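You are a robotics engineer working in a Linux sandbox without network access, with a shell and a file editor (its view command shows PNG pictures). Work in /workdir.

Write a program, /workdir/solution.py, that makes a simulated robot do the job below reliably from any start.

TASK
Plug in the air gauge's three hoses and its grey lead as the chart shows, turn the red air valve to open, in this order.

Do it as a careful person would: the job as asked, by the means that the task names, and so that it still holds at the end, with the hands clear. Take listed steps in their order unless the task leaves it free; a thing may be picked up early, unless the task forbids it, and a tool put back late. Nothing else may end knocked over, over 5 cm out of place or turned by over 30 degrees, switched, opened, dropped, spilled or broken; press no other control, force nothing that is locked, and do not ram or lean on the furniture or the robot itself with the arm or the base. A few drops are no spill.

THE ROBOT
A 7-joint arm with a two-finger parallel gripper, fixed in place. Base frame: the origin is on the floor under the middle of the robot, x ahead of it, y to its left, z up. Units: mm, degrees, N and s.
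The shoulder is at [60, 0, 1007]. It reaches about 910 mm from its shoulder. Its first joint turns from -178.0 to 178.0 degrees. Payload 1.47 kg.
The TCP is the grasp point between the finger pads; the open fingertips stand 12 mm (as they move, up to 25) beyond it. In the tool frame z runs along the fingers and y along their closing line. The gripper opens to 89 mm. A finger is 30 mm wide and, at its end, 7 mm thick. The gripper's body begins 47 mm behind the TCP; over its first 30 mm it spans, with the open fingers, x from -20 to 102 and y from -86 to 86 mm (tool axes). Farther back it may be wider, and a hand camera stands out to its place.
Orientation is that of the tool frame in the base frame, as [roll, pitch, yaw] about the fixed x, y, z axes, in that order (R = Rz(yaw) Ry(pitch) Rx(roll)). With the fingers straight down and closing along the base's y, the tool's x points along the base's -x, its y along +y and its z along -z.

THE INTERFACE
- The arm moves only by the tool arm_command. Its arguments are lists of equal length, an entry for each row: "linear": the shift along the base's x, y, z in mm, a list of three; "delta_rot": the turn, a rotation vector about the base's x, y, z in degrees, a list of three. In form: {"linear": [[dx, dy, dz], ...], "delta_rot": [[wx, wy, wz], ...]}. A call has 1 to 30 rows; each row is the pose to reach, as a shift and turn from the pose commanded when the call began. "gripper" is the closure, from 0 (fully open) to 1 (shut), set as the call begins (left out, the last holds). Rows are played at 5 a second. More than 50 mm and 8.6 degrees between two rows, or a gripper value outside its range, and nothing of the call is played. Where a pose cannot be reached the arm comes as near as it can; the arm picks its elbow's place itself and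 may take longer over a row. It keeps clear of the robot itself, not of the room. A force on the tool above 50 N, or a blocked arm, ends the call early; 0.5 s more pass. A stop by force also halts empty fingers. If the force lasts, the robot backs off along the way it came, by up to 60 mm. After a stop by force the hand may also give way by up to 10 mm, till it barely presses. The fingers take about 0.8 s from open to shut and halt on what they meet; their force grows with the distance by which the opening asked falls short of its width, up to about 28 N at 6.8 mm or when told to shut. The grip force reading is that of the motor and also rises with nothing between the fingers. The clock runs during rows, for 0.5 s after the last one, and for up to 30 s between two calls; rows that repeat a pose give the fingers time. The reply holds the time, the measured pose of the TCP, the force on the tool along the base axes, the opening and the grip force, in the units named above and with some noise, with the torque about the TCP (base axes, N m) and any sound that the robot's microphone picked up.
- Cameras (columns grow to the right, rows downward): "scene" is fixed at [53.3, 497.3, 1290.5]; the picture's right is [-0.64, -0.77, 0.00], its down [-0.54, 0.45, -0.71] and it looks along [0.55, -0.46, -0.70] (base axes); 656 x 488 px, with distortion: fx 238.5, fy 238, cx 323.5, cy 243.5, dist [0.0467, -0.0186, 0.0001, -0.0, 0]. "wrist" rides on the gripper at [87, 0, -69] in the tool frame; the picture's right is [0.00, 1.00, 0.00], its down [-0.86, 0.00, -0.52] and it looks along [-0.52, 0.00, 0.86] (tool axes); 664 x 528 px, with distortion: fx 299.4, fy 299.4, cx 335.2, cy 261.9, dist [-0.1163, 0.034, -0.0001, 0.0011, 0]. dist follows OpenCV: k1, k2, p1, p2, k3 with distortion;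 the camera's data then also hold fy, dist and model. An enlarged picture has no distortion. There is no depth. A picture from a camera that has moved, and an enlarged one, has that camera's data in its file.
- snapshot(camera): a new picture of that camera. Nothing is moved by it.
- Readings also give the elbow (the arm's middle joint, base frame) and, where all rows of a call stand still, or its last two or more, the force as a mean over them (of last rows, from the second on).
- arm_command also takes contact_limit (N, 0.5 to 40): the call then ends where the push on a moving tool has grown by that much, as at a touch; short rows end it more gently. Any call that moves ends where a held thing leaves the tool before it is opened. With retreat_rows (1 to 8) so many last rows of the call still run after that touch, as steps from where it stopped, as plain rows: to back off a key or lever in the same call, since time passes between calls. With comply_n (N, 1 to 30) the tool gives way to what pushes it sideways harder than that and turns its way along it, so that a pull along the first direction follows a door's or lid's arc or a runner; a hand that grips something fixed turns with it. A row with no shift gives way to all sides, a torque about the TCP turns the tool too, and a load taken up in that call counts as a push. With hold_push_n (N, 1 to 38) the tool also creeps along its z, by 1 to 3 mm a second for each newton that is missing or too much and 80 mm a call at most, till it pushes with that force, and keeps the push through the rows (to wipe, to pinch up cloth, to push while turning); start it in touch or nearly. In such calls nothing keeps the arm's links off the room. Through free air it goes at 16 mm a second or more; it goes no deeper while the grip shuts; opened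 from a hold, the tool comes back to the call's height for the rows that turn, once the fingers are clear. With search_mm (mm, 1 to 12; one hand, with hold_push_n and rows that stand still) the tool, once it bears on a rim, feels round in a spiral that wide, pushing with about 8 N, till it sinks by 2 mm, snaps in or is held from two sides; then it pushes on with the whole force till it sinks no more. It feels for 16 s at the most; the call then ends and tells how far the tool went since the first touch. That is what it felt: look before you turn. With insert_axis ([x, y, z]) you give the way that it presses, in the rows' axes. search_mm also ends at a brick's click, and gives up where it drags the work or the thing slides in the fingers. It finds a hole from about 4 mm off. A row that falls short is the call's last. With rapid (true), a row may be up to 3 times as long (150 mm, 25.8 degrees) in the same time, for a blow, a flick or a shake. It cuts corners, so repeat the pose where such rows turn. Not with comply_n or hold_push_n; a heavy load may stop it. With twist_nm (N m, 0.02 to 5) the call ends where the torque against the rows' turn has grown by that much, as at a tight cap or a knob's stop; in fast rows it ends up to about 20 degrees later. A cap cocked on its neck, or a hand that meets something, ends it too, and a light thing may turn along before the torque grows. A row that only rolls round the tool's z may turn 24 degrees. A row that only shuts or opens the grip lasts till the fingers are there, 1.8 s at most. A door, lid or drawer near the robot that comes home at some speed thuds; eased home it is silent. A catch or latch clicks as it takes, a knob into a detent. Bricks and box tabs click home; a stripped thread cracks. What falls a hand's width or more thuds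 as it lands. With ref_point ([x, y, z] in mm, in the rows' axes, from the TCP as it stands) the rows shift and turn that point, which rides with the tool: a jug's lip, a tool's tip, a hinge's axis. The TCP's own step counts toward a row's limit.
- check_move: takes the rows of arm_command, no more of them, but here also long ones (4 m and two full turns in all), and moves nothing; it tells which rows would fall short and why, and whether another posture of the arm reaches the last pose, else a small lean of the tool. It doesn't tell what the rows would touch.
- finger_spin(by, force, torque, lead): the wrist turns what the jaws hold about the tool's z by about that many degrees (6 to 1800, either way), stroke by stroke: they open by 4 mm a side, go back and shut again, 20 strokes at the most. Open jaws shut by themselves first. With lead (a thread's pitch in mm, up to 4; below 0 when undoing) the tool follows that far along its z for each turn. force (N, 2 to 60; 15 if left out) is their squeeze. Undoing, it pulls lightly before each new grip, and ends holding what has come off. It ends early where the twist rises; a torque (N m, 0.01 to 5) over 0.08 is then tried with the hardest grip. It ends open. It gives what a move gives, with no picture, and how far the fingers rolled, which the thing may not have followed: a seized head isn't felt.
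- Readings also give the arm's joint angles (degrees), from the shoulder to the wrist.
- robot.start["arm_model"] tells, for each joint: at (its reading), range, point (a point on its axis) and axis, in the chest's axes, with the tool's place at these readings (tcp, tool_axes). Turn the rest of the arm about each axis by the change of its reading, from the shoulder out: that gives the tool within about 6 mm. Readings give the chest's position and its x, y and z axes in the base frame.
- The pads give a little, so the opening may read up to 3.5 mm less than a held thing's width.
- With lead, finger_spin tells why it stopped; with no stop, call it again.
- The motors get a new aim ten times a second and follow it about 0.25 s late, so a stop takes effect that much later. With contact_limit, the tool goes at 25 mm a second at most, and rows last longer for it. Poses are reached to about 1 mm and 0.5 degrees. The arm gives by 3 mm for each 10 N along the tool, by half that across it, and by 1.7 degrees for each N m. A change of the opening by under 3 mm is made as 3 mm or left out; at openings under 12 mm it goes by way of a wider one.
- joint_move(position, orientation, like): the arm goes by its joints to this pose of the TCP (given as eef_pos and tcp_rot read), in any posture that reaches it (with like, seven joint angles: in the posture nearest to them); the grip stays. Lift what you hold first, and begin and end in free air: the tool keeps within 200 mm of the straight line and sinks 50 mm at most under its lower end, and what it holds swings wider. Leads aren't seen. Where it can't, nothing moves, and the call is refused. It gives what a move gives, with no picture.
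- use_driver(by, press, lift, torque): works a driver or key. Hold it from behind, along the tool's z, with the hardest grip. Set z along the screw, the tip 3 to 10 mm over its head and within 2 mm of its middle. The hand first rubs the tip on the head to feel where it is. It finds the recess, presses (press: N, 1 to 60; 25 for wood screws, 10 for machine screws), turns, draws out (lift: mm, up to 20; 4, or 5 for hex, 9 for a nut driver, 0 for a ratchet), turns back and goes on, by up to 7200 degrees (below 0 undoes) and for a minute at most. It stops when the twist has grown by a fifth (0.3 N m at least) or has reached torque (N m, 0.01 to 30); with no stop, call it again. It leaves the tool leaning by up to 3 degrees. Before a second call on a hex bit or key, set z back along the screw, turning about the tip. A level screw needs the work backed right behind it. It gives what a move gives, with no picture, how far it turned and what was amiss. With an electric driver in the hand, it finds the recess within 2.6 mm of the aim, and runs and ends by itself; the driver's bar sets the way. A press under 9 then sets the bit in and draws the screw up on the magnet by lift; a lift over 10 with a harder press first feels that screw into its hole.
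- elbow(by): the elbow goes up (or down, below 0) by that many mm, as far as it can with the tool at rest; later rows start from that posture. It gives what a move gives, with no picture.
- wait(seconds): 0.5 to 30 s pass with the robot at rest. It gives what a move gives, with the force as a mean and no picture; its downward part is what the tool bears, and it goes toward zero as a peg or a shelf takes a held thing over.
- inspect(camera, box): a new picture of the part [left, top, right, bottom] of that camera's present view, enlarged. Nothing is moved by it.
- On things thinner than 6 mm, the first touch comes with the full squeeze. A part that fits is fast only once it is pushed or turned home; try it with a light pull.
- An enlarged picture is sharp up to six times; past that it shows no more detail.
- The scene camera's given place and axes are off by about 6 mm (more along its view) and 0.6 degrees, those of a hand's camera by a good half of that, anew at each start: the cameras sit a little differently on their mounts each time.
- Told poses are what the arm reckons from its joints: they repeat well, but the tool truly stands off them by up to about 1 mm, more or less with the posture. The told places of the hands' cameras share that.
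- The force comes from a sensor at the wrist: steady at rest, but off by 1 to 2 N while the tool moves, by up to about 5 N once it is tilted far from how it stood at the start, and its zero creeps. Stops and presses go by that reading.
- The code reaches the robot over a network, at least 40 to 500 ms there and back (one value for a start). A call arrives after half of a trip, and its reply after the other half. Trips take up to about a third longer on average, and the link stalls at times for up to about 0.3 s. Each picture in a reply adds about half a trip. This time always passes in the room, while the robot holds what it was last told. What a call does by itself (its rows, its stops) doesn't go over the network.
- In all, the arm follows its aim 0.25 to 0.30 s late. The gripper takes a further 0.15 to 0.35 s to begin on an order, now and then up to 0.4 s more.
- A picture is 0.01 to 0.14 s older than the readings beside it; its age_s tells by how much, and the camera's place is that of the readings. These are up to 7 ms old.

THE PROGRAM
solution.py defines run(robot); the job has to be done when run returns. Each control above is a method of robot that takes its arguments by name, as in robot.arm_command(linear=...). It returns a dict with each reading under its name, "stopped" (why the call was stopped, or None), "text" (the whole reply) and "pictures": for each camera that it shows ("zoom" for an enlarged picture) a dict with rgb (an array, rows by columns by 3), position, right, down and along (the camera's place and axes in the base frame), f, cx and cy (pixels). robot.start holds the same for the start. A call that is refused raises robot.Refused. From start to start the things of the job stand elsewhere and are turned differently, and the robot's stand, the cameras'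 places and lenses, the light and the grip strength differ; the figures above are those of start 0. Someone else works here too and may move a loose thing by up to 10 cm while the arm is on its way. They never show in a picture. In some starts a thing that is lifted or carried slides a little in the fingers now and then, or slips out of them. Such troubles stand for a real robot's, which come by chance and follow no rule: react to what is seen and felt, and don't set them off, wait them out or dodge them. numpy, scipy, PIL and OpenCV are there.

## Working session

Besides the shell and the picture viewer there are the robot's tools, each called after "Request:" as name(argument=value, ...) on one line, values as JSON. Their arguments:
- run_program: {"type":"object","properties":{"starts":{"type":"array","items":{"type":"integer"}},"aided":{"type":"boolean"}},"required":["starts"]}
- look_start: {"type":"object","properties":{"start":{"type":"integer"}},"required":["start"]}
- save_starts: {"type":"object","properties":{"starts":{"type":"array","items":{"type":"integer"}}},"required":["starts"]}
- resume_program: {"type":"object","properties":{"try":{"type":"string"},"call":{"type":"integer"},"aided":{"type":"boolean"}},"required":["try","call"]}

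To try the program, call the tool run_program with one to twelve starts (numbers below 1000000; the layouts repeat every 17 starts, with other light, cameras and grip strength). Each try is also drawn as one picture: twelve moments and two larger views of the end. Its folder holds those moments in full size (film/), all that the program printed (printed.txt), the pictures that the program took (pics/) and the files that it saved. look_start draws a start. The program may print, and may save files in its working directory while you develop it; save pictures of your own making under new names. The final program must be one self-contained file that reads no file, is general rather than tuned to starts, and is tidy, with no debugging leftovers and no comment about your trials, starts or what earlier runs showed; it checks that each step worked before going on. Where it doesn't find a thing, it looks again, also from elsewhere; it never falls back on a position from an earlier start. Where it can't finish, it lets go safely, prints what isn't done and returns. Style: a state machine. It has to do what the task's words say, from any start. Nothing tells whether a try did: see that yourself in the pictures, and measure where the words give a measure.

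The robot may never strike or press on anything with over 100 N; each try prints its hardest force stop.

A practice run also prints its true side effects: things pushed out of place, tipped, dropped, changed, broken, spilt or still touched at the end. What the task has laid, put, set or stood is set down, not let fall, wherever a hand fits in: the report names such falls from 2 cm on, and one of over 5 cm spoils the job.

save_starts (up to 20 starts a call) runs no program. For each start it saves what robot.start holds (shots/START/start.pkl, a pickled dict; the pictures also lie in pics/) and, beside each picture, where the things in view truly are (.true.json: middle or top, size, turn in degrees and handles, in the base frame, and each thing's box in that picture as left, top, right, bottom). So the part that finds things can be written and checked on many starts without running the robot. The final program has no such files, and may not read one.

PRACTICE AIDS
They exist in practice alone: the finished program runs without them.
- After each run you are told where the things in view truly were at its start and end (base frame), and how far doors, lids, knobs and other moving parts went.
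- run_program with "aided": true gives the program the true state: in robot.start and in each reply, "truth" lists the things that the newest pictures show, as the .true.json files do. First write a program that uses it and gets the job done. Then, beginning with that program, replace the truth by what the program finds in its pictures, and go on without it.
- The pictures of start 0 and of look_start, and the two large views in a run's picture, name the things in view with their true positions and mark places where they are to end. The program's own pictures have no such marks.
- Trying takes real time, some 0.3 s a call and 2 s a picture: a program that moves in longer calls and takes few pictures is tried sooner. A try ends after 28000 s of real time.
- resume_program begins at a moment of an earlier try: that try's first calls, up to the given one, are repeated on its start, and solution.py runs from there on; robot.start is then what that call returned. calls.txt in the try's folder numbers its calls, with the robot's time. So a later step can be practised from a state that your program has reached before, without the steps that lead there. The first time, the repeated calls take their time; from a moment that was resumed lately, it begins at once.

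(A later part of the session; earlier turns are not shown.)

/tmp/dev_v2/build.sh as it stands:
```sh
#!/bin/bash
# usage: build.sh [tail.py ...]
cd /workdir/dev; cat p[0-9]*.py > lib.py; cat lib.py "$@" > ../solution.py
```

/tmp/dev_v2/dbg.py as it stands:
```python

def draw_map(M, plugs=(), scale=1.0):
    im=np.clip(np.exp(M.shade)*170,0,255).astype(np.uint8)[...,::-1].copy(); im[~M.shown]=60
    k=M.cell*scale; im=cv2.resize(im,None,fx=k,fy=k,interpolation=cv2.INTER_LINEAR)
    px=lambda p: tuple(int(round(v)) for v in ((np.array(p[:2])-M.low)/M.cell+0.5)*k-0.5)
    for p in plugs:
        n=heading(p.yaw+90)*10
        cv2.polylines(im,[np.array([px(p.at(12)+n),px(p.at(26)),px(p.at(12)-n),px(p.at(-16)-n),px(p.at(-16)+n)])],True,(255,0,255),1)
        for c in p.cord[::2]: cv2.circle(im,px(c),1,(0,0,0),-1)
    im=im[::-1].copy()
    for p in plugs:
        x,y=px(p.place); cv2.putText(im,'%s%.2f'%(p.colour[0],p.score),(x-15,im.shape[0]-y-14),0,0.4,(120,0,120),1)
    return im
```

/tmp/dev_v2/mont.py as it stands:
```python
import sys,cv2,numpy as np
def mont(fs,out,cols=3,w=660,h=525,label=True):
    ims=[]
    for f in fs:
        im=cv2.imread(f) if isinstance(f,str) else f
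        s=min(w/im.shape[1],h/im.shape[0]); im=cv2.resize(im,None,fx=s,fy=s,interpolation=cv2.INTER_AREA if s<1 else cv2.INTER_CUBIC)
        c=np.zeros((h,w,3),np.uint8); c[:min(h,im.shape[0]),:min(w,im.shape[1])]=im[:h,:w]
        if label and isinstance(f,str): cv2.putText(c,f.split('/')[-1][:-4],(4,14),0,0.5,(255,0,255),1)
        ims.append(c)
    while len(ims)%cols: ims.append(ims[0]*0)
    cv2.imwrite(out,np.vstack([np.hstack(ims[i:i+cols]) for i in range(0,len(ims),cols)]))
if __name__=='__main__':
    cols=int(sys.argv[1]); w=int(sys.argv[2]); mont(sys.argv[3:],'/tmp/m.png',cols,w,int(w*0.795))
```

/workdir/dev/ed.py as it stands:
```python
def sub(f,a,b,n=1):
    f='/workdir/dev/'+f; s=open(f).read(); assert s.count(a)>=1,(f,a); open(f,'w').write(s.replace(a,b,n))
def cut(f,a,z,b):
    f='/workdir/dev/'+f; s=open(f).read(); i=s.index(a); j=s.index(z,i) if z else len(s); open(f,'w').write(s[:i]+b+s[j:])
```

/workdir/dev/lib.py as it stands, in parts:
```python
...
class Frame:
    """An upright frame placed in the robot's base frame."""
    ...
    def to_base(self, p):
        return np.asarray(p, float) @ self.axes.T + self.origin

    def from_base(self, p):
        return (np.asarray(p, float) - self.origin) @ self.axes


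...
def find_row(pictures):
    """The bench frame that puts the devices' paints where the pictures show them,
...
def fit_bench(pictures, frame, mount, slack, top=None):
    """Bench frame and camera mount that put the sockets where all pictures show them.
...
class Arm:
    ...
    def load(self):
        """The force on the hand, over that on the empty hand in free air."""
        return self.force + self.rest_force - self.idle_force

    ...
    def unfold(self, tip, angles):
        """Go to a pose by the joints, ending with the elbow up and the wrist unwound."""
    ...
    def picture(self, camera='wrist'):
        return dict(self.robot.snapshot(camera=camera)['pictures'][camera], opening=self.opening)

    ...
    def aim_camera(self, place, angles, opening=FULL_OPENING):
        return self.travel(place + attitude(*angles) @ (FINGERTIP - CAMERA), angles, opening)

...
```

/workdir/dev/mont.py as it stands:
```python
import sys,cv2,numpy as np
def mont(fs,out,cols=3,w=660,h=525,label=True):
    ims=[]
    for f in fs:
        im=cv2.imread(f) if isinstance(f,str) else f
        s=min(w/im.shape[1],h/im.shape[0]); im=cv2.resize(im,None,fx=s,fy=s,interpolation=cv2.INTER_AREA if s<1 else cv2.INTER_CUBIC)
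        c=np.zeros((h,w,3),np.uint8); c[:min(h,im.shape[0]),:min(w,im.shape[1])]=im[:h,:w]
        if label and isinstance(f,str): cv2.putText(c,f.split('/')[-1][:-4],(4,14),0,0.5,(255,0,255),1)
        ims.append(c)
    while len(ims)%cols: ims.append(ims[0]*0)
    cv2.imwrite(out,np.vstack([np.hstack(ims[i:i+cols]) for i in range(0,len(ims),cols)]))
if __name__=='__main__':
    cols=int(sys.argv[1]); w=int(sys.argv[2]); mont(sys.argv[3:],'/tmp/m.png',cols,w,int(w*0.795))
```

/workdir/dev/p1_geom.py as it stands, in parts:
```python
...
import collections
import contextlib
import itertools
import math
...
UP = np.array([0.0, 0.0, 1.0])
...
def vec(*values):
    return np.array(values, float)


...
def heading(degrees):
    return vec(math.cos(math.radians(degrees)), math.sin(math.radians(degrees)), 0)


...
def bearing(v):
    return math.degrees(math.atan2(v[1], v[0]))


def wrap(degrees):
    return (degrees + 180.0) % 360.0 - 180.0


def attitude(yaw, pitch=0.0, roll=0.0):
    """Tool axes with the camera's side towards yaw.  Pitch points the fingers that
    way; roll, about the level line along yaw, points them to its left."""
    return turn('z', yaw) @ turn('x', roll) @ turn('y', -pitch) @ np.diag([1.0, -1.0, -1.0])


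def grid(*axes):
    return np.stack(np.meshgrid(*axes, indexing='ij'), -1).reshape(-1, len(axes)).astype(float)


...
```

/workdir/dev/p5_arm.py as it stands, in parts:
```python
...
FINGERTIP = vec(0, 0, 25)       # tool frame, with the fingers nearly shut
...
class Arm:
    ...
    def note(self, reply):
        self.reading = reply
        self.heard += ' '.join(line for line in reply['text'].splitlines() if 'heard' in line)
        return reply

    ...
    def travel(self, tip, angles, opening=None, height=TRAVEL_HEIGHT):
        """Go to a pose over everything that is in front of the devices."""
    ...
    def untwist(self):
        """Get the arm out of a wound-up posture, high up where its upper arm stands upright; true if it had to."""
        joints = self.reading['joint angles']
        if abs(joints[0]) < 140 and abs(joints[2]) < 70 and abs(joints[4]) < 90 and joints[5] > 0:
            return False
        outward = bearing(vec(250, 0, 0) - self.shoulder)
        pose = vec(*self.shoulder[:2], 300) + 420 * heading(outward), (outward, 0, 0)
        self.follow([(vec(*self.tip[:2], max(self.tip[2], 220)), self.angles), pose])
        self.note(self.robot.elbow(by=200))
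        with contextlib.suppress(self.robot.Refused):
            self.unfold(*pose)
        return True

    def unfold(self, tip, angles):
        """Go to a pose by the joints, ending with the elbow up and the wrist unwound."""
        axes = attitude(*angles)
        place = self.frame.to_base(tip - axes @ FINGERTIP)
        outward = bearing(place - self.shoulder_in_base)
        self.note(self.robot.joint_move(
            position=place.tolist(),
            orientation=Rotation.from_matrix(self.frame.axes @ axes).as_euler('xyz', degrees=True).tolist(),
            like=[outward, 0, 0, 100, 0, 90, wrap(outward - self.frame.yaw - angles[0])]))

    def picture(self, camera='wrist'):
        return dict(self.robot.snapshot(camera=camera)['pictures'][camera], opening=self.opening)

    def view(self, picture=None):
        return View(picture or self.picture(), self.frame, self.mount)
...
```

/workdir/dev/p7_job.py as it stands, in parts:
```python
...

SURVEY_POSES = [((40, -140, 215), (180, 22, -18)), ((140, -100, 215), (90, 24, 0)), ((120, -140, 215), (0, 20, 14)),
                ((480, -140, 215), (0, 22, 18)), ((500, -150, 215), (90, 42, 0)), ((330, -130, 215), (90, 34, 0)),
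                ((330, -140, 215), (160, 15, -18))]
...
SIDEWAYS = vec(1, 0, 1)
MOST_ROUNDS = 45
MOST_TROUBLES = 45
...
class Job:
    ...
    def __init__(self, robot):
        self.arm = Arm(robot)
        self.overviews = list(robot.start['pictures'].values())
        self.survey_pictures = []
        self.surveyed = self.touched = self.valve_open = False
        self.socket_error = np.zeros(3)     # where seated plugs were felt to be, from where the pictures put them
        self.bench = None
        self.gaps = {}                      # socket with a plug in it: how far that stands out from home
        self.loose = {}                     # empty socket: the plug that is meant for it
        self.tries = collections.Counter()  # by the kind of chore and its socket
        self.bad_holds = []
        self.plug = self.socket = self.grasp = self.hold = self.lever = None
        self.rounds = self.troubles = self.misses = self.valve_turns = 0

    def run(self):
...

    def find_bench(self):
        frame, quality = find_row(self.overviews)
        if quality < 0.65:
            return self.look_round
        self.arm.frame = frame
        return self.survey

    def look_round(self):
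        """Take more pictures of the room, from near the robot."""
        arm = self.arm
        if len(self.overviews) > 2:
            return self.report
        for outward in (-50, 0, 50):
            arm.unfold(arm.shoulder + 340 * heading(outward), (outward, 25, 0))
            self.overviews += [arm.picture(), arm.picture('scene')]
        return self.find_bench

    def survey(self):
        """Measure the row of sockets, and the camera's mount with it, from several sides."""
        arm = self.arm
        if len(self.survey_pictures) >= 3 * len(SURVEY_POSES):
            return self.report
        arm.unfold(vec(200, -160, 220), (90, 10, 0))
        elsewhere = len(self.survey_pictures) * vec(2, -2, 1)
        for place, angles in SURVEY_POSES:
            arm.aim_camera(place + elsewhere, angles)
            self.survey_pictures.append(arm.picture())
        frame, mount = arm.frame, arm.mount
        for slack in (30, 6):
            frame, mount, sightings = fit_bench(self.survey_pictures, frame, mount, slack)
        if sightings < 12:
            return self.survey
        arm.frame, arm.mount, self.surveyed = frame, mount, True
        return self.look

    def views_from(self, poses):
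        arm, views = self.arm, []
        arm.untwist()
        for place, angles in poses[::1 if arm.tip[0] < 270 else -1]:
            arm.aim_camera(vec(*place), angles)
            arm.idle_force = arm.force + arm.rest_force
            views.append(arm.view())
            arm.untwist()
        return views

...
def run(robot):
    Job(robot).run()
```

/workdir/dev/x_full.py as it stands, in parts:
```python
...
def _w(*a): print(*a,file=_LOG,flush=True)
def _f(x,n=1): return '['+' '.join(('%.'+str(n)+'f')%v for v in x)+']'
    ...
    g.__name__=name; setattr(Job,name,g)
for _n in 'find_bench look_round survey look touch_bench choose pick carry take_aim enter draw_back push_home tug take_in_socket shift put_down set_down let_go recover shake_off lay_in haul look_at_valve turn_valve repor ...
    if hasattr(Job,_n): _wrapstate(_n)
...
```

```bash
cd /workdir && cat > dev/t_row2.py <<'E'
import sys; sys.path.insert(0,'/workdir/dev')
from lib import *
from cam import load
import pickle,json,time,glob
F=json.load(open('/workdir/dev/frames.json'))
for d in sys.argv[1:]:
    i=int(d.rstrip('/').split('start')[1]); h,o=F[str(i%17)]; T=Frame([*o,740],h-90)
    fs=sorted(glob.glob(d+'/pics/*.png')); P=[load(f) for f in fs[:12]]
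    out=[]
    for pics in (P[:2],P[9:12],P[:2]+P[9:12]):
        f,q=find_row(pics); e=T.from_base(f.to_base([[0,0,0],[550,0,0]]))-[[0,0,0],[550,0,0]]
        out.append('%.2f %4d %4d %4d %4d'%(q,e[0,0],e[0,1],e[1,1],e[0,2]))
    print(i,' | '.join(out))
E
python3 dev/t_row2.py runs/028_start10[0-8] runs/028_start11* runs/018_start{2,7,8,9,12,14}; cd runs/028_start102; python3 ../../dev/mont.py 3 500 $(ls pics/*.png | sed -n 10,12p)
```

```text
100 0.99   -1   11    6  -12 | 0.47   -8    7   12  -58 | 0.85   -1    9    5   -9
101 0.84    0   -6    4    2 | 0.64   41 -187    5  -47 | 0.77    0    0  -13   -8
102 0.87    1   -6    6  -12 | 0.63   37 -161   48 -143 | 0.81    0   -5  -13  -15
103 0.92    4    0    1   -7 | 0.52  -10   34   20  -89 | 0.81    2    0   -4   -5
104 0.94    1    1    5  -11 | 0.53   -9   22   15  -83 | 0.83   -1   -1   -8  -10
105 0.86    3   12   -5   -8 | 0.48  -13    9   18  -61 | 0.77    1   14   -9   -9
106 0.96    4    7    7  -18 | 0.48   -1    0    4  -35 | 0.83    4    5    5  -19
107 0.88    5    3    1   -2 | 0.50   -5   20   22  -71 | 0.80    1   -2   -1   -3
108 0.86    4    1    2   -7 | 0.46   -4   17   21  -68 | 0.79    3    1  -13   -3
110 0.94   -1    7    1  -11 | 0.48   -4    3   11  -59 | 0.83    0    3    0  -21
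111 0.93    3    0   -2   -7 | 0.53   -1   20   10  -73 | 0.83    3    0   -7  -15
2 0.94   -2   -3  -10   -7 | 0.50   -7    9    8  -85 | 0.84   -2   -5  -10   -5
7 0.91   -6   -9   -7    2 | 0.49  -10   28   30  -92 | 0.81   -5   -8   -7   -2
8 0.91    2   19   16  -11 | 0.53   -2    3    8  -71 | 0.80    3   17   17  -17
9 0.93   -2    0   -2   -8 | 0.50   -6    2   14  -62 | 0.84   -1   -2   -4  -13
12 0.90    1   -1    4  -10 | 0.53   -5   20   12  -75 | 0.81    0    7   -1  -25
14 0.98   -1   -4   -4   -5 | 0.46   -1    6    5  -42 | 0.86   -1   -4   -5   -3
```

View /tmp/m.png

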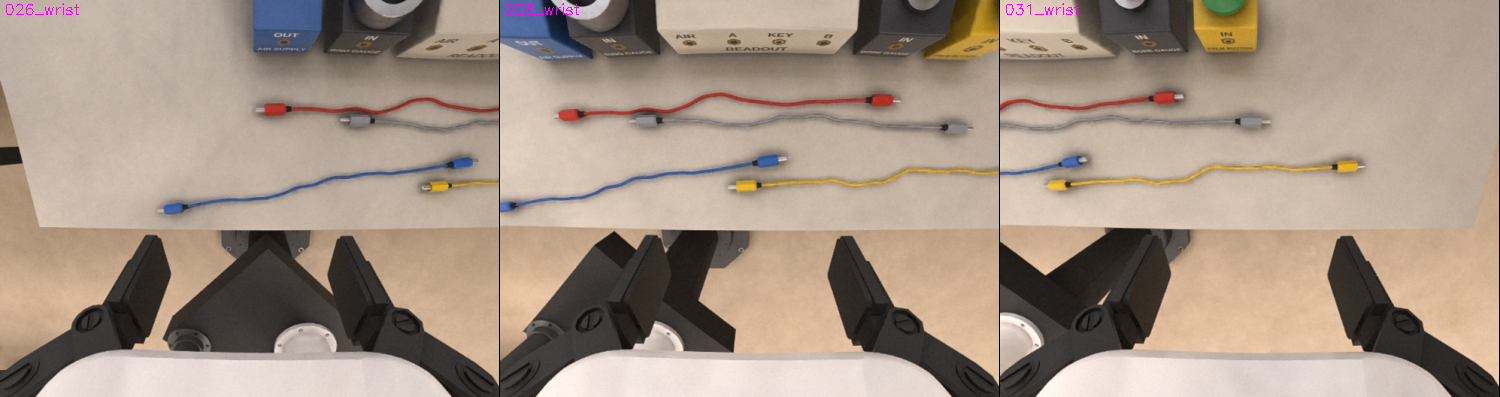

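```bash
cd /workdir && python3 - <<'E'
import sys; sys.path.insert(0,'dev')
from ed import *
cut('p7_job.py','    def find_bench(self):','    def views_from(','''    def find_bench(self):
        frame, quality = find_row(self.overviews)
        if quality < 0.65:
            return self.look_round
        self.arm.frame = frame
        return self.look_over

    def look_round(self):
        """Take more pictures of the room, from near the robot."""
        arm = self.arm
        self.searches += 1
        if self.searches > MOST_SEARCHES:
            return self.report
        self.overviews = []
        for outward in (-45, 0, 45, 90):
            arm.unfold(arm.shoulder + (320 + 15 * self.searches) * heading(outward) + 120 * UP, (outward, 40, 0))
            self.overviews.append(arm.picture())
        self.overviews.append(arm.picture('scene'))
        return self.find_bench

    def look_over(self):
        """Place the row better from high up, where an error in its first placing does no harm."""
        arm, pictures = self.arm, []
        self.searches += 1
        if self.searches > MOST_SEARCHES:
            return self.report
        arm.unfold(vec(200, -140, 320), (90, 20, 0))
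        for place, angles in OVERVIEW_POSES:
            arm.aim_camera(vec(*place), angles)
            pictures.append(arm.picture())
        frame, quality = find_row(pictures)
        if quality < 0.65:
            return self.look_round
        ends = grid((0, 550), (0,), (0,))
        change = np.linalg.norm(frame.to_base(ends) - arm.frame.to_base(ends), axis=1).max()
        arm.frame = frame
        return self.survey if change < 40 else self.look_over

    def survey(self):
        """Measure the row of sockets, and the camera's mount with it, from several sides."""
        arm = self.arm
        arm.unfold(vec(200, -160, 220), (90, 10, 0))
        elsewhere = len(self.survey_pictures) * vec(1, -1.5, 1)
        for place, angles in SURVEY_POSES:
            arm.aim_camera(place + elsewhere, angles)
            self.survey_pictures.append(arm.picture())
        frame, mount = arm.frame, arm.mount
        for slack in (30, 6):
            frame, mount, sightings = fit_bench(self.survey_pictures, frame, mount, slack)
        if sightings < 12:
            return self.look_over
        arm.frame, arm.mount, self.surveyed = frame, mount, True
        return self.look

''')
sub('p7_job.py','SURVEY_POSES = [',"OVERVIEW_POSES = [((x, -60, 450), (90, 33, 0)) for x in (430, 130)]\nSURVEY_POSES = [")
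sub('p7_job.py','MOST_ROUNDS = 45','MOST_SEARCHES = 8\nMOST_ROUNDS = 45')
sub('p7_job.py','self.rounds = self.troubles','self.searches = self.rounds = self.troubles')
sub('x_full.py','find_bench look_round survey','find_bench look_round look_over survey')
E
cat > dev/x_over.py <<'E'

_fr=find_row
def find_row(p):
    f,q=_fr(p); _w('row',len(p),_f(f.origin,0),round(f.yaw,1),round(q,2)); return f,q
def RESUME(job):
    def stop(): return None
    job.survey=stop
    job.run()
    job.searches=0
    job.look_round(); job.find_bench()
E
dev/build.sh dbg.py x_full.py x_over.py
```

```text
(no output)
```

Request:
run_program(starts=[109,101,108,110,107], aided=true)

```text
start 109: the program crashed; ended at 25 s after 13 calls; force stops 0; side effects: none; picture: runs/032_start109/film.png
truly, at the start (base frame, mm): blue hose middle [432.0, 176.0, 743.0]; blue hose plug middle [265.0, 340.0, 747.0], turned 46.0 degrees; blue hose plug middle [599.0, 12.0, 747.0], turned 46.0 degrees; red hose middle [429.0, 314.0, 743.0]; red hose plug middle [268.0, 484.0, 747.0], turned 43.0 degrees; red hose plug middle [589.0, 143.0, 747.0], turned 43.0 degrees; yellow hose middle [605.0, -77.0, 743.0]; yellow hose plug middle [428.0, 76.0, 747.0], turned 49.0 degrees; yellow hose plug middle [782.0, -230.0, 747.0], turned 49.0 degrees; grey lead middle [671.0, 61.0, 743.0]; grey lead plug middle [466.0, 172.0, 747.0], turned 61.0 degrees; grey lead plug middle [877.0, -51.0, 747.0], turned 61.0 degrees; red air valve middle [450.0, 486.0, 825.0], turned to 0.0 degrees (shut 0.0, open 90.0)
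truly, at the end (base frame, mm): blue hose middle [432.0, 176.0, 743.0]; blue hose plug middle [265.0, 340.0, 747.0], turned 46.0 degrees; blue hose plug middle [599.0, 12.0, 747.0], turned 46.0 degrees; red hose middle [429.0, 314.0, 743.0]; red hose plug middle [268.0, 484.0, 747.0], turned 43.0 degrees; red hose plug middle [589.0, 143.0, 747.0], turned 43.0 degrees; yellow hose middle [605.0, -77.0, 743.0]; yellow hose plug middle [428.0, 76.0, 747.0], turned 49.0 degrees; yellow hose plug middle [782.0, -230.0, 747.0], turned 49.0 degrees; grey lead middle [671.0, 61.0, 743.0]; grey lead plug middle [466.0, 172.0, 747.0], turned 61.0 degrees; grey lead plug middle [877.0, -51.0, 747.0], turned 61.0 degrees; red air valve middle [450.0, 486.0, 825.0], turned to 0.0 degrees (shut 0.0, open 90.0)
truly, parts that move: red air valve turns from 0 (shut) to 90 (open) degrees: 0 at the start, 0 to 0 on the way, 0 at the end
Traceback (most recent call last):
  File "solution.py", line 1688, in run
    if 'RESUME' in globals(): RESUME(job)
                              ~~~~~~^^^^^
  File "solution.py", line 1699, in RESUME
    job.look_round(); job.find_bench()
    ~~~~~~~~~~~~~~^^
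  File "solution.py", line 1667, in g
    try: r=f(self)
           ~^^^^^^
  File "solution.py", line 1051, in look_round
    arm.unfold(arm.shoulder + (320 + 15 * self.searches) * heading(outward) + 120 * UP, (outward, 40, 0))
    ~~~~~~~~~~^^^^^^^^^^^^^^^^^^^^^^^^^^^^^^^^^^^^^^^^^^^^^^^^^^^^^^^^^^^^^^^^^^^^^^^^^^^^^^^^^^^^^^^^^^^
  File "solution.py", line 782, in unfold
    self.note(self.robot.joint_move(
              ~~~~~~~~~~~~~~~~~~~~~^
  File "solution.py", line 1644, in call
    r=f(**k); s.n+=1
Refused: it found no way there; nothing moved

start 101: the program crashed; ended at 16 s after 10 calls; force stops 0; side effects: none; picture: runs/032_start101/film.png
truly, at the start (base frame, mm): blue hose middle [366.0, -139.0, 743.0]; blue hose plug middle [365.0, 95.0, 747.0], turned 0.0 degrees; blue hose plug middle [367.0, -373.0, 747.0], turned 0.0 degrees; red hose middle [452.0, -174.0, 743.0]; red hose plug middle [421.0, 58.0, 747.0], turned 8.0 degrees; red hose plug middle [483.0, -406.0, 747.0], turned 8.0 degrees; yellow hose middle [424.0, -471.0, 743.0]; yellow hose plug middle [433.0, -237.0, 747.0], turned -2.0 degrees; grey lead middle [399.0, -338.0, 743.0]; grey lead plug middle [400.0, -104.0, 747.0], turned 0.0 degrees; red air valve middle [612.0, 26.0, 825.0], turned to 0.0 degrees (shut 0.0, open 90.0)
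truly, at the end (base frame, mm): blue hose middle [366.0, -139.0, 743.0]; blue hose plug middle [365.0, 95.0, 747.0], turned 0.0 degrees; blue hose plug middle [367.0, -373.0, 747.0], turned 0.0 degrees; red hose middle [452.0, -174.0, 743.0]; red hose plug middle [421.0, 58.0, 747.0], turned 8.0 degrees; red hose plug middle [483.0, -406.0, 747.0], turned 8.0 degrees; yellow hose middle [424.0, -471.0, 743.0]; yellow hose plug middle [433.0, -237.0, 747.0], turned -2.0 degrees; yellow hose plug middle [415.0, -705.0, 747.0], turned -2.0 degrees; grey lead middle [399.0, -338.0, 743.0]; grey lead plug middle [400.0, -104.0, 747.0], turned 0.0 degrees; grey lead plug middle [396.0, -572.0, 747.0], turned 0.0 degrees; red air valve middle [612.0, 26.0, 825.0], turned to 0.0 degrees (shut 0.0, open 90.0)
truly, parts that move: red air valve turns from 0 (shut) to 90 (open) degrees: 0 at the start, 0 to 0 on the way, 0 at the end
Traceback (most recent call last):
  File "solution.py", line 1688, in run
    if 'RESUME' in globals(): RESUME(job)
                              ~~~~~~^^^^^
  File "solution.py", line 1699, in RESUME
    job.look_round(); job.find_bench()
    ~~~~~~~~~~~~~~^^
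  File "solution.py", line 1667, in g
    try: r=f(self)
           ~^^^^^^
  File "solution.py", line 1051, in look_round
    arm.unfold(arm.shoulder + (320 + 15 * self.searches) * heading(outward) + 120 * UP, (outward, 40, 0))
    ~~~~~~~~~~^^^^^^^^^^^^^^^^^^^^^^^^^^^^^^^^^^^^^^^^^^^^^^^^^^^^^^^^^^^^^^^^^^^^^^^^^^^^^^^^^^^^^^^^^^^
  File "solution.py", line 782, in unfold
    self.note(self.robot.joint_move(
              ~~~~~~~~~~~~~~~~~~~~~^
  File "solution.py", line 1644, in call
    r=f(**k); s.n+=1
Refused: it found no way there; nothing moved

start 108: the program crashed; ended at 10 s after 6 calls; force stops 0; side effects: none; picture: runs/032_start108/film.png
truly, at the start (base frame, mm): blue hose middle [216.0, 534.0, 743.0]; blue hose plug middle [-17.0, 531.0, 747.0], turned 89.0 degrees; blue hose plug middle [450.0, 552.0, 747.0], turned 97.0 degrees; red hose middle [78.0, 480.0, 743.0]; red hose plug middle [-156.0, 462.0, 747.0], turned 94.0 degrees; red hose plug middle [311.0, 497.0, 747.0], turned 94.0 degrees; yellow hose middle [533.0, 396.0, 743.0]; yellow hose plug middle [299.0, 386.0, 747.0], turned 92.0 degrees; yellow hose plug middle [767.0, 406.0, 747.0], turned 92.0 degrees; grey lead middle [452.0, 511.0, 743.0]; grey lead plug middle [223.0, 461.0, 747.0], turned 102.0 degrees; grey lead plug middle [681.0, 560.0, 747.0], turned 102.0 degrees; red air valve middle [24.0, 662.0, 825.0], turned to 0.0 degrees (shut 0.0, open 90.0)
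truly, at the end (base frame, mm): blue hose middle [216.0, 534.0, 743.0]; blue hose plug middle [-17.0, 531.0, 747.0], turned 89.0 degrees; blue hose plug middle [450.0, 552.0, 747.0], turned 97.0 degrees; red hose middle [78.0, 480.0, 743.0]; red hose plug middle [-156.0, 462.0, 747.0], turned 94.0 degrees; red hose plug middle [311.0, 497.0, 747.0], turned 94.0 degrees; yellow hose middle [533.0, 396.0, 743.0]; yellow hose plug middle [299.0, 386.0, 747.0], turned 92.0 degrees; grey lead middle [452.0, 511.0, 743.0]; grey lead plug middle [223.0, 461.0, 747.0], turned 102.0 degrees; grey lead plug middle [681.0, 560.0, 747.0], turned 102.0 degrees; red air valve middle [24.0, 662.0, 825.0], turned to 0.0 degrees (shut 0.0, open 90.0)
truly, parts that move: red air valve turns from 0 (shut) to 90 (open) degrees: 0 at the start, 0 to 0 on the way, 0 at the end
Traceback (most recent call last):
  File "solution.py", line 1688, in run
    if 'RESUME' in globals(): RESUME(job)
                              ~~~~~~^^^^^
  File "solution.py", line 1699, in RESUME
    job.look_round(); job.find_bench()
    ~~~~~~~~~~~~~~^^
  File "solution.py", line 1667, in g
    try: r=f(self)
           ~^^^^^^
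  File "solution.py", line 1051, in look_round
    arm.unfold(arm.shoulder + (320 + 15 * self.searches) * heading(outward) + 120 * UP, (outward, 40, 0))
    ~~~~~~~~~~^^^^^^^^^^^^^^^^^^^^^^^^^^^^^^^^^^^^^^^^^^^^^^^^^^^^^^^^^^^^^^^^^^^^^^^^^^^^^^^^^^^^^^^^^^^
  File "solution.py", line 782, in unfold
    self.note(self.robot.joint_move(
              ~~~~~~~~~~~~~~~~~~~~~^
  File "solution.py", line 1644, in call
    r=f(**k); s.n+=1
Refused: it found no way there; nothing moved

start 110: the program crashed; ended at 9 s after 6 calls; force stops 0; side effects: none; picture: runs/032_start110/film.png
truly, at the start (base frame, mm): blue hose middle [120.0, 391.0, 743.0]; blue hose plug middle [-113.0, 412.0, 747.0], turned 85.0 degrees; blue hose plug middle [353.0, 370.0, 747.0], turned 85.0 degrees; red hose middle [151.0, 475.0, 743.0]; red hose plug middle [-78.0, 524.0, 747.0], turned 78.0 degrees; red hose plug middle [377.0, 414.0, 748.0], turned 70.0 degrees; yellow hose middle [544.0, 338.0, 743.0]; yellow hose plug middle [311.0, 316.0, 747.0], turned 95.0 degrees; yellow hose plug middle [777.0, 359.0, 747.0], turned 95.0 degrees; grey lead middle [387.0, 435.0, 743.0]; grey lead plug middle [154.0, 410.0, 747.0], turned 96.0 degrees; grey lead plug middle [619.0, 458.0, 747.0], turned 96.0 degrees; red air valve middle [74.0, 612.0, 825.0], turned to 0.0 degrees (shut 0.0, open 90.0)
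truly, at the end (base frame, mm): blue hose middle [120.0, 391.0, 743.0]; blue hose plug middle [-113.0, 412.0, 747.0], turned 85.0 degrees; blue hose plug middle [353.0, 370.0, 747.0], turned 85.0 degrees; red hose middle [151.0, 475.0, 743.0]; red hose plug middle [-78.0, 524.0, 747.0], turned 78.0 degrees; red hose plug middle [377.0, 414.0, 748.0], turned 70.0 degrees; yellow hose middle [544.0, 338.0, 743.0]; yellow hose plug middle [311.0, 316.0, 747.0], turned 95.0 degrees; yellow hose plug middle [777.0, 359.0, 747.0], turned 95.0 degrees; grey lead middle [387.0, 435.0, 743.0]; grey lead plug middle [154.0, 410.0, 747.0], turned 96.0 degrees; grey lead plug middle [619.0, 458.0, 747.0], turned 96.0 degrees; red air valve middle [74.0, 612.0, 825.0], turned to 0.0 degrees (shut 0.0, open 90.0)
truly, parts that move: red air valve turns from 0 (shut) to 90 (open) degrees: 0 at the start, 0 to 0 on the way, 0 at the end
Traceback (most recent call last):
  File "solution.py", line 1688, in run
    if 'RESUME' in globals(): RESUME(job)
                              ~~~~~~^^^^^
  File "solution.py", line 1699, in RESUME
    job.look_round(); job.find_bench()
    ~~~~~~~~~~~~~~^^
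  File "solution.py", line 1667, in g
    try: r=f(self)
           ~^^^^^^
  File "solution.py", line 1051, in look_round
    arm.unfold(arm.shoulder + (320 + 15 * self.searches) * heading(outward) + 120 * UP, (outward, 40, 0))
    ~~~~~~~~~~^^^^^^^^^^^^^^^^^^^^^^^^^^^^^^^^^^^^^^^^^^^^^^^^^^^^^^^^^^^^^^^^^^^^^^^^^^^^^^^^^^^^^^^^^^^
  File "solution.py", line 782, in unfold
    self.note(self.robot.joint_move(
              ~~~~~~~~~~~~~~~~~~~~~^
  File "solution.py", line 1644, in call
    r=f(**k); s.n+=1
Refused: it found no way there; nothing moved

start 107: the program crashed; ended at 13 s after 8 calls; force stops 0; side effects: none; picture: runs/032_start107/film.png
truly, at the start (base frame, mm): blue hose middle [355.0, 249.0, 743.0]; blue hose plug middle [168.0, 390.0, 747.0], turned 52.0 degrees; blue hose plug middle [547.0, 114.0, 747.0], turned 53.0 degrees; red hose middle [410.0, 340.0, 743.0]; red hose plug middle [234.0, 494.0, 747.0], turned 49.0 degrees; red hose plug middle [585.0, 185.0, 747.0], turned 49.0 degrees; yellow hose middle [557.0, 81.0, 743.0]; yellow hose plug middle [432.0, 279.0, 747.0], turned 32.0 degrees; yellow hose plug middle [682.0, -117.0, 747.0], turned 32.0 degrees; grey lead middle [644.0, 34.0, 743.0]; grey lead plug middle [495.0, 214.0, 747.0], turned 40.0 degrees; grey lead plug middle [794.0, -146.0, 747.0], turned 40.0 degrees; red air valve middle [485.0, 522.0, 825.0], turned to 0.0 degrees (shut 0.0, open 90.0)
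truly, at the end (base frame, mm): blue hose middle [355.0, 249.0, 743.0]; blue hose plug middle [168.0, 390.0, 747.0], turned 52.0 degrees; blue hose plug middle [547.0, 114.0, 747.0], turned 53.0 degrees; red hose middle [410.0, 340.0, 743.0]; red hose plug middle [234.0, 494.0, 747.0], turned 49.0 degrees; red hose plug middle [585.0, 185.0, 747.0], turned 49.0 degrees; yellow hose middle [557.0, 81.0, 743.0]; yellow hose plug middle [432.0, 279.0, 747.0], turned 32.0 degrees; yellow hose plug middle [682.0, -117.0, 747.0], turned 32.0 degrees; grey lead middle [644.0, 34.0, 743.0]; grey lead plug middle [495.0, 214.0, 747.0], turned 40.0 degrees; grey lead plug middle [794.0, -146.0, 747.0], turned 40.0 degrees; red air valve middle [485.0, 522.0, 825.0], turned to 0.0 degrees (shut 0.0, open 90.0)
truly, parts that move: red air valve turns from 0 (shut) to 90 (open) degrees: 0 at the start, 0 to 0 on the way, 0 at the end
Traceback (most recent call last):
  File "solution.py", line 1688, in run
    if 'RESUME' in globals(): RESUME(job)
                              ~~~~~~^^^^^
  File "solution.py", line 1699, in RESUME
    job.look_round(); job.find_bench()
    ~~~~~~~~~~~~~~^^
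  File "solution.py", line 1667, in g
    try: r=f(self)
           ~^^^^^^
  File "solution.py", line 1051, in look_round
    arm.unfold(arm.shoulder + (320 + 15 * self.searches) * heading(outward) + 120 * UP, (outward, 40, 0))
    ~~~~~~~~~~^^^^^^^^^^^^^^^^^^^^^^^^^^^^^^^^^^^^^^^^^^^^^^^^^^^^^^^^^^^^^^^^^^^^^^^^^^^^^^^^^^^^^^^^^^^
  File "solution.py", line 782, in unfold
    self.note(self.robot.joint_move(
              ~~~~~~~~~~~~~~~~~~~~~^
  File "solution.py", line 1644, in call
    r=f(**k); s.n+=1
Refused: it found no way there; nothing moved
```

```bash
cd /workdir; for s in 109 101 108 110 107; do echo $s $(python3 -c "import json;print(json.load(open('dev/frames.json'))[str($s%17)])"); cut -c1-130 runs/032_start$s/log.txt | grep -v "^==" ; done; python3 dev/mont.py 4 400 $(ls runs/032_start109/pics/*.png | sed -n 3,6p) $(ls runs/032_start101/pics/*.png | sed -n 3,6p)
```

```text
109 [45, [381.84, 417.19]]
row 2 [431 428 670] -40.6 0.84
  #1 t3 [200.0 -140.6 320.0] [89.8 19.9 -0.1] F [-0.1 0.0 -0.3] w 88.8  J [-8 -17 26 130 23 50 -44] 
  #2 t6 [430.3 -81.3 323.8] [90.3 33.1 0.0] F [0.3 -0.2 0.3] w 88.8  J [-14 17 17 97 27 47 -64] 
  #4 t9 [130.0 -81.8 323.6] [89.9 33.1 -0.1] F [0.5 -0.5 0.0] w 88.8  J [-1 -19 31 137 38 32 -46] 
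row 2 [386 419 737] -45.1 0.91
  #6 t12 [199.7 -140.3 320.3] [89.8 20.0 0.1] F [0.1 0.0 -0.4] w 88.8  J [2 -31 15 132 20 62 -35] 
  #7 t15 [430.5 -81.6 323.5] [89.8 33.2 -0.1] F [0.4 -0.3 0.0] w 88.8  J [-2 -1 -1 109 31 52 -63] 
  #9 t18 [129.5 -81.9 323.9] [90.0 32.9 -0.3] F [0.5 -0.2 0.2] w 88.8  J [8 -35 22 139 30 44 -31] 
row 2 [387 419 736] -45.1 0.99
  #11 t24 [302.8 -763.8 390.5] [-45.1 40.1 0.2] F [-0.1 -0.6 -0.1] w 88.8  J [-91 -63 0 149 1 53 -1] 
!! TROUBLE look_round it found no way there; nothing moved
101 [0, [515.0, 25.0]]
row 2 [508 24 742] -88.9 0.84
  #1 t4 [199.9 -140.1 319.3] [90.2 20.1 0.1] F [-0.0 -0.1 0.0] w 88.8  J [-38 -38 -0 136 14 67 -43] 
  #2 t6 [429.7 -81.5 323.7] [89.6 32.9 0.1] F [-0.0 -0.1 -0.4] w 88.8  J [-36 -2 -22 107 32 60 -72] 
  #4 t9 [130.0 -82.2 323.5] [90.1 33.1 -0.2] F [-0.0 -0.1 -0.3] w 88.8  J [-32 -46 7 146 25 51 -38] 
row 2 [514 25 733] -90.1 0.99
  #6 t13 [262.6 -691.6 393.6] [-44.9 39.9 0.1] F [0.1 -0.4 0.1] w 88.8  J [-133 -62 -2 149 -3 53 2] 
  #8 t16 [361.2 -454.0 393.7] [-0.2 39.9 -0.3] F [0.1 -0.4 0.1] w 88.8  J [-91 -62 1 149 1 53 -1] 
!! TROUBLE look_round it found no way there; nothing moved
108 [90, [25.0, 565.0]]
row 2 [29 566 732] 0.1 0.86
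  #1 t3 [200.3 -140.0 319.5] [90.0 19.9 0.1] F [-0.0 -0.1 0.0] w 88.7  J [37 -21 23 124 21 60 -38] 
  #2 t5 [429.9 -82.2 323.9] [90.2 32.9 -0.2] F [0.2 -0.0 0.1] w 88.7  J [30 10 14 97 27 53 -60] 
  #4 t8 [129.5 -81.4 324.0] [89.9 33.1 -0.2] F [0.2 -0.0 0.0] w 88.7  J [42 -25 30 132 33 42 -37] 
row 2 [27 571 730] -0.3 0.93
!! TROUBLE look_round it found no way there; nothing moved
110 [90, [75.0, 515.0]]
row 2 [74 523 728] -0.6 0.94
  #1 t3 [199.9 -139.9 320.1] [90.2 19.8 -0.1] F [0.2 -0.2 0.2] w 88.7  J [36 -24 16 128 21 61 -46] 
  #2 t6 [430.4 -81.7 323.2] [90.0 33.0 0.1] F [-0.1 0.1 0.0] w 88.7  J [30 11 6 96 30 56 -67] 
  #4 t8 [129.9 -82.1 324.1] [89.9 33.1 -0.1] F [0.1 0.0 0.0] w 88.7  J [41 -30 22 137 35 46 -45] 
row 2 [76 515 734] -0.1 0.99
!! TROUBLE look_round it found no way there; nothing moved
107 [45, [417.19, 452.55]]
row 2 [424 451 737] -45.2 0.88
  #1 t5 [200.0 -139.6 320.0] [90.0 19.9 0.1] F [0.1 1.3 0.7] w 88.8  J [-1 -22 21 124 19 59 -32] 
  #2 t7 [430.1 -82.0 324.0] [90.1 33.1 -0.1] F [-0.1 2.3 0.9] w 88.8  J [-7 6 8 101 28 51 -57] 
  #4 t9 [129.6 -82.1 323.4] [90.1 33.1 -0.2] F [-0.2 2.7 0.9] w 88.8  J [5 -24 27 132 27 40 -28] 
row 2 [418 454 735] -44.8 0.99
  #6 t13 [302.6 -811.5 391.9] [-45.1 39.8 0.1] F [-0.1 -0.9 -1.1] w 88.8  J [-91 -62 0 149 1 54 -1] 
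!! TROUBLE look_round it found no way there; nothing moved
```

View /tmp/m.png

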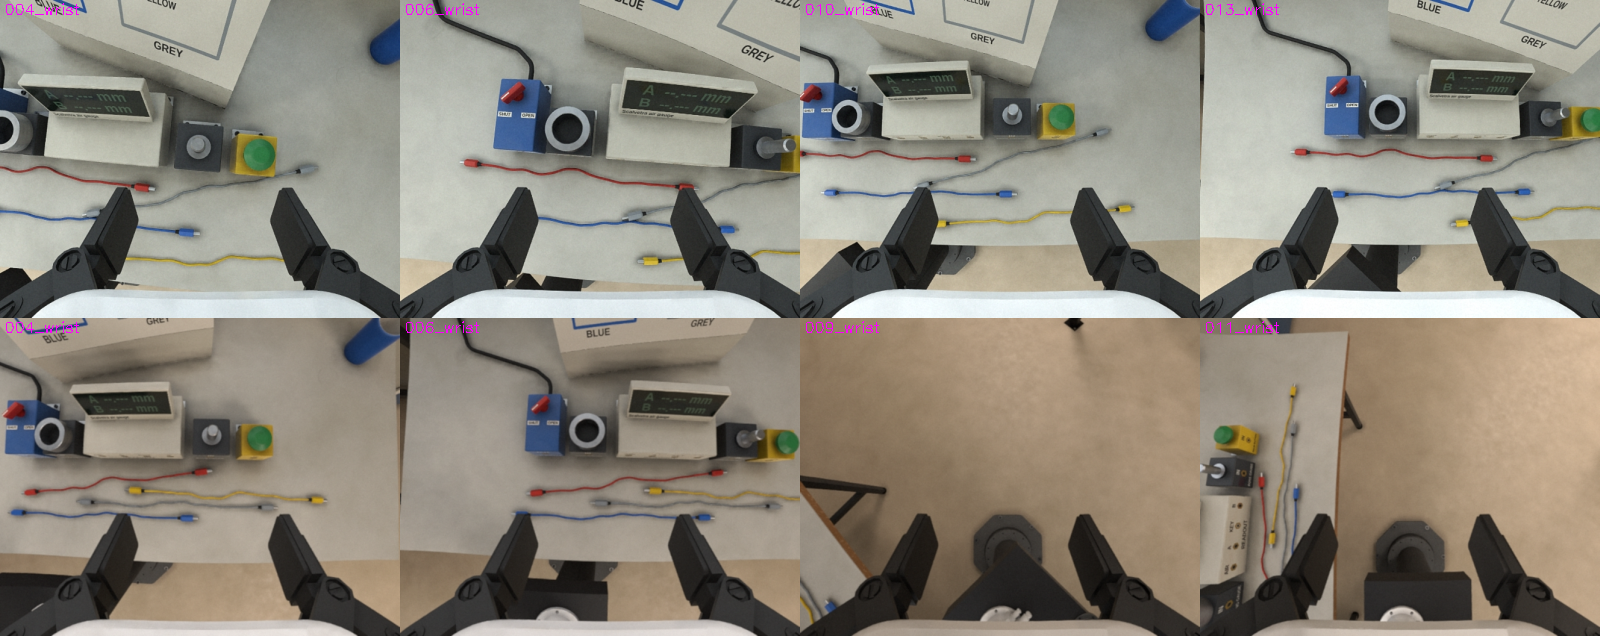

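```bash
cd /workdir && python3 - <<'E'
import sys; sys.path.insert(0,'dev')
from ed import *
sub('p7_job.py','''        self.overviews = []
        for outward in (-45, 0, 45, 90):
            arm.unfold(arm.shoulder + (320 + 15 * self.searches) * heading(outward) + 120 * UP, (outward, 40, 0))
            self.overviews.append(arm.picture())
''','''        arm.frame, self.overviews = Frame(), []
        for outward in (0, -40, 0, 40, 80):
            outward += 3 * self.searches
            arm.travel(arm.shoulder + 430 * heading(outward) + 120 * UP, (outward, 40, 0))
            self.overviews.append(arm.picture())
''')
sub('p5_arm.py','''        with contextlib.suppress(self.robot.Refused):
            self.unfold(*pose)
''','''        self.unfold(*pose)
''')
sub('p1_geom.py','import contextlib\n','')
cut('p5_arm.py','    def unfold(self','    def picture(','''    def unfold(self, tip, angles):
        """Go to a pose by the joints, ending with the elbow up and the wrist unwound; failing that, straight."""
        axes = attitude(*angles)
        place = self.frame.to_base(tip - axes @ FINGERTIP)
        outward = bearing(place - self.shoulder_in_base)
        try:
            self.note(self.robot.joint_move(
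                position=place.tolist(),
                orientation=Rotation.from_matrix(self.frame.axes @ axes).as_euler('xyz', degrees=True).tolist(),
                like=[outward, 0, 0, 100, 0, 90, wrap(outward - self.frame.yaw - angles[0])]))
        except self.robot.Refused:
            self.travel(tip, angles)

''')
E
cat > dev/x_over.py <<'E'

_fr=find_row
def find_row(p):
    f,q=_fr(p); _w('row',len(p),_f(f.origin,0),round(f.yaw,1),round(q,2)); return f,q
def RESUME(job):
    def stop(): return None
    job.survey=stop
    job.overviews=[dict(p,rgb=p['rgb']*0+100) for p in job.overviews]
    job.run()
E
dev/build.sh dbg.py x_full.py x_over.py; python3 dev/ins.py runs/028_start1{00,07,10,11} | cut -c1-150 | head -90
```

```text
runs/028_start100
  #28 shift ring IN red [-142 -129] 189 [189 9 0] move [-72 64] 0.0 expect [-214 -65]
  #47 shift OUT blue [-45 -189] 181 [181 9 0] move [-228 32] 0.0 expect [-273 -157]
  #69 shift KEY grey [173 -31] 170 arc 120.0 [-11 0 0] move [252 -64] 0.0 expect [425 -95]
  #88 shift ring IN red [20 -78] 173 [173 9 0] move [-228 16] 0.0 expect [-208 -62]
  #107 pick B yellow [165 -122] 203 [203 9 0] | [5.6 0.2 -3.9 9.8 0.3 0.1] 0.7  in d4.9 e[-0.9 -0.1] F-17.1>d14.3 snap se[-0.5 0.1 0.1]
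  #154 shift ring IN red [-187 -65] 175 [175 9 0] move [-36 0] 0.0 expect [-223 -65]
  #173 pick KEY grey [407 -118] 120 [120 9 0] | [8.5 0.1 -6.3 1.5 0.2 3.4] 0.67  !!take_aim the plug sits badly in the fin PUT move [0 -32] 0.0 expect
  #195 pick KEY grey [402 -151] 117 [117 9 0] | [8.7 0.2 -2.7 10.0 -0.1 0.4] 0.63  in d5.5 e[-0.2 -0.5] F-14.8>d14.8 snap se[-0.6 0.5 -0.2]
  #235 pick AIR blue [190 -178] -2 [-2 9 0] | [7.2 0.3 -3.1 9.6 -0.6 0.7] 0.63  in d7.1 e[0.4 -0.3] F-16.3>d13.3 snap se[-0.5 0.2 -0.4]
  #278 pick A red [243 -80] 0 [-0 9 0] | [6.5 0.3 -3.3 9.7 -0.5 0.6] 0.68  in d7.0 e[-0.0 0.0] F-15.3>d13.9 snap se[-0.4 0.1 -0.4]
  #322 pick ring IN red [-132 -85] 158 [158 9 0] | [7.3 -0.0 -3.1 9.8 0.5 0.3] 0.67  in d6.7 e[-0.8 0.0] F-17.9>d13.9 snap se[-0.4 0.1 1.0]
  #364 pick OUT blue [-102 -197] 160 [160 9 0] | [7.2 -0.2 -3.3 9.8 0.4 -0.3] 0.68  in d6.7 e[-1.1 -0.9] F-15.8>d13.7 snap se[-0.6 -0.1 1.6]
  #404 shift bore IN yellow [721 7] 5 arc 228.0 [37 0 5] move [-180 -112] -20.0 expect [538 -121]
  #426 pick bore IN yellow [551 -124] 9 [9 9 0] | [6.7 0.0 -3.7 9.5 -0.2 -0.5] 0.69  in d5.0 e[0.0 -1.3] F-16.6>d15.0 snap se[-0.6 0.4 0.7]
  #473 pick palm IN grey [668 -191] 2 [2 9 0] | [7.2 0.4 -3.5 9.5 -0.5 -0.1] 0.65  in d4.9 e[0.6 -0.7] F-12.9>d14.1 snap se[-0.3 0.5 0.3]
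runs/028_start107
  #28 shift ring IN red [-158 -101] 184 [184 9 0] move [-60 48] 0.0 expect [-218 -53]
  #47 shift OUT blue [-131 -221] 187 [187 9 0] move [-144 64] 0.0 expect [-275 -157]
  #66 pick B yellow [48 -99] 150 [150 9 0] | [7.3 0.5 -4.3 9.6 0.2 -0.2] 0.71  SRCH in d9.6 e[-0.0 0.7] F-17.8>d15.0 snap se[-0.0 0.5 0.5]
  #114 shift OUT blue [-106 -164] 175 [175 9 0] move [-168 16] 0.0 expect [-274 -148]
  #141 haul bore IN yellow [166 -435] -122 arc 216.0 [78 0 0]
  #174 haul bore IN yellow [298 -475] -92 arc 228.0 [88 0 0]
  #201 shift bore IN yellow [255 -250] -56 [-56 9 0] move [0 80] 20.0 expect [257 -169]
  #220 pick bore IN yellow [276 -227] -48 [-48 9 0] | [10.7 0.9 -5.3 4.5 -0.6 -10.3] 0.71  in d5.2 e[0.8 -0.2] F-16.7>d15.1 snap se[0.3 1.1 0.4]
  #263 shift KEY grey [225 -92] 168 arc 24.0 [-12 0 0] move [36 -16] 0.0 expect [261 -108]
  #285 pick KEY grey [262 -108] 168 [168 9 0] | [9.3 0.4 -3.5 9.5 -0.0 -0.1] 0.67  in d6.1 e[-0.4 0.1] F-13.8>d13.1 snap se[0.2 0.7 0.5]
  #325 pick AIR blue [189 -159] -5 [-5 9 0] | [9.2 0.4 -3.8 9.8 -0.5 0.3] 0.7  in d6.9 e[0.5 -0.0] F-16.9>d13.3 snap se[0.3 0.3 0.5]
  #368 pick A red [246 -73] -2 [-2 9 0] | [7.9 0.7 -3.9 9.6 -0.8 -0.0] 0.71  in d7.4 e[0.7 -0.2] F-16.7>d13.9 snap se[0.5 0.3 0.4]
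  #411 pick ring IN red [-128 -71] 156 [156 9 0] | [8.2 0.6 -3.2 9.4 0.4 0.5] 0.71  in d6.8 e[-0.4 -0.5] F-18.1>d13.7 snap se[0.4 0.1 0.3]
  #454 pick OUT blue [-101 -191] 158 [158 9 0] | [8.6 0.5 -3.4 9.5 -0.1 0.2] 0.69  in d4.5 e[0.0 -0.3] F-17.9>d12.5 snap se[0.3 -0.6 0.3]
  #497 pick palm IN grey [680 -156] 6 [6 9 0] | [8.5 0.4 -3.6 9.6 -0.4 1.1] 0.68  in d6.7 e[-0.1 0.2] F-14.6>d17.0 snap se[0.2 0.8 0.4]
runs/028_start110
  #28 shift ring IN red [-153 9] 169 [169 9 0] move [-60 -64] 0.0 expect [-213 -55]
  #47 shift OUT blue [-187 -103] 175 [175 9 0] move [-84 -48] 0.0 expect [-271 -151]
  #69 pick B yellow [236 -197] 185 [185 9 0] | [5.1 -0.5 1.2 11.5 0.4 -26.3] 0.66  in d7.6 e[0.3 -0.3] F-17.0>d14.4 snap se[0.0 0.2 -0.3]
  #112 pick KEY grey [70 -105] 189 [189 9 0] | [5.3 -0.3 -3.7 9.4 0.5 0.1] 0.67  in d4.8 e[-0.1 0.3] F-15.5>d14.4 snap se[0.0 0.4 -0.2]
  #154 shift ring IN red [-146 -64] 175 [175 9 0] move [-72 0] 0.0 expect [-218 -64]
  #173 pick AIR blue [191 -138] 4 [4 9 0] | [6.2 -0.3 -4.2 7.8 -0.5 2.7] 0.69  in d6.0 e[0.3 -0.3] F-15.7>d13.3 snap se[0.2 0.0 -0.4]
  #215 pick A red [246 -85] -2 [-2 9 0] | [6.3 -0.5 -3.8 8.1 -0.5 3.6] 0.71  in d4.9 e[-0.0 -0.2] F-15.7>d14.1 snap se[0.2 0.1 -0.5]
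  #259 pick ring IN red [-131 -83] 159 [159 9 0] | [6.6 -0.8 -3.8 9.7 0.2 -0.7] 0.71  in d5.0 e[-0.6 0.3] F-16.6>d14.3 snap se[-0.0 0.2 -0.1]
  #300 pick OUT blue [-103 -191] 160 [160 9 0] | [6.5 -0.2 -3.2 9.7 0.2 -0.2] 0.73  in d6.3 e[0.3 -0.3] F-16.7>d13.4 snap se[0.1 -0.1 -0.3]
  #344 shift bore IN yellow [718 -151] 14 arc 84.0 [1 0 0] move [-168 0] 0.0 expect [550 -152]
  #363 pick bore IN yellow [564 -162] 43 [43 9 0] !!carry stopped on the way to the socket
  #381 haul bore IN yellow [642 -265] -3 [-3 9 0]
  #404 pick bore IN yellow [640 -120] 31 [31 9 0] | [7.4 -0.1 -3.1 9.7 -0.5 0.0] 0.71  in d4.7 e[0.6 0.1] F-15.4>d14.7 snap se[0.4 0.3 -0.4]
  #451 pick palm IN grey [582 -60] -14 [-14 9 9] !!carry stopped on the way to the socket
  #470 pick palm IN grey [631 -72] -12 [-12 9 9] | [10.0 -1.3 0.8 9.9 1.7 -9.5] 0.64  in d6.5 e[-0.5 0.6] F-15.2>d14.4 snap se[-0.0 0.5 0.2]
runs/028_start111
  #28 shift OUT blue [-22 -170] 184 [184 9 0] move [-252 16] 0.0 expect [-274 -154]
  #50 pick B yellow [325 -32] 168 [168 9 -13] | [11.4 1.4 2.1 9.6 -0.8 12.5] 0.68  in d6.5 e[0.5 -0.6] F-17.7>d13.9 snap se[0.2 -0.1 0.2]
  #95 pick KEY grey [114 -82] 177 [177 9 0] | [8.5 0.8 -2.5 9.9 0.6 -0.7] 0.68  in d6.8 e[0.5 -1.0] F-13.7>d13.0 snap se[0.5 -0.6 -0.4]
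  #131 pick A red [212 -76] -13 [-13 9 0] | [7.2 0.4 -2.9 9.8 -0.4 0.1] 0.72  in d7.6 e[-0.3 -0.7] F-18.0>d14.4 snap se[0.4 -0.4 -1.0]
  #174 shift AIR blue [190 -150] 1 arc 60.0 [-2 0 0] move [24 -16] 0.0 expect [214 -165]
  #193 pick AIR blue [214 -168] -2 [-2 9 0] | [7.0 1.2 -3.0 9.6 -0.5 0.2] 0.71  in d7.3 e[0.9 0.1] F-18.0>d13.9 snap se[0.8 -0.4 -1.1]
  #233 pick ring IN red [-113 -43] 146 [146 9 0] | [6.6 0.6 -3.2 10.1 0.2 0.5] 0.73  SRCH in d8.4 e[-1.1 2.3] F-17.6>d13.7 snap se[0.3 -0.6 0.0]
  #277 pick OUT blue [-103 -189] 160 [160 9 0] | [8.5 1.2 -2.7 10.0 0.0 0.4] 0.72  in d4.9 e[0.7 -0.6] F-16.5>d14.3 snap se[0.8 -0.4 -0.3]
  #315 shift bore IN yellow [749 -122] -4 arc 144.0 [-3 0 0] move [-204 -16] 0.0 expect [545 -136]
  #335 pick bore IN yellow [553 -137] 38 [38 9 0] | [7.3 1.3 -3.4 11.7 -0.4 0.3] 0.72  in d4.6 e[0.4 0.0] F-15.6>d14.4 snap se[1.1 -0.2 -0.4]
  #380 pick palm IN grey [644 -137] 23 [23 9 0] | [7.1 1.1 -2.9 9.6 -0.2 0.2] 0.69  in d5.1 e[-0.1 -0.5] F-13.6>d14.4 snap se[1.0 -0.0 -0.8]
```

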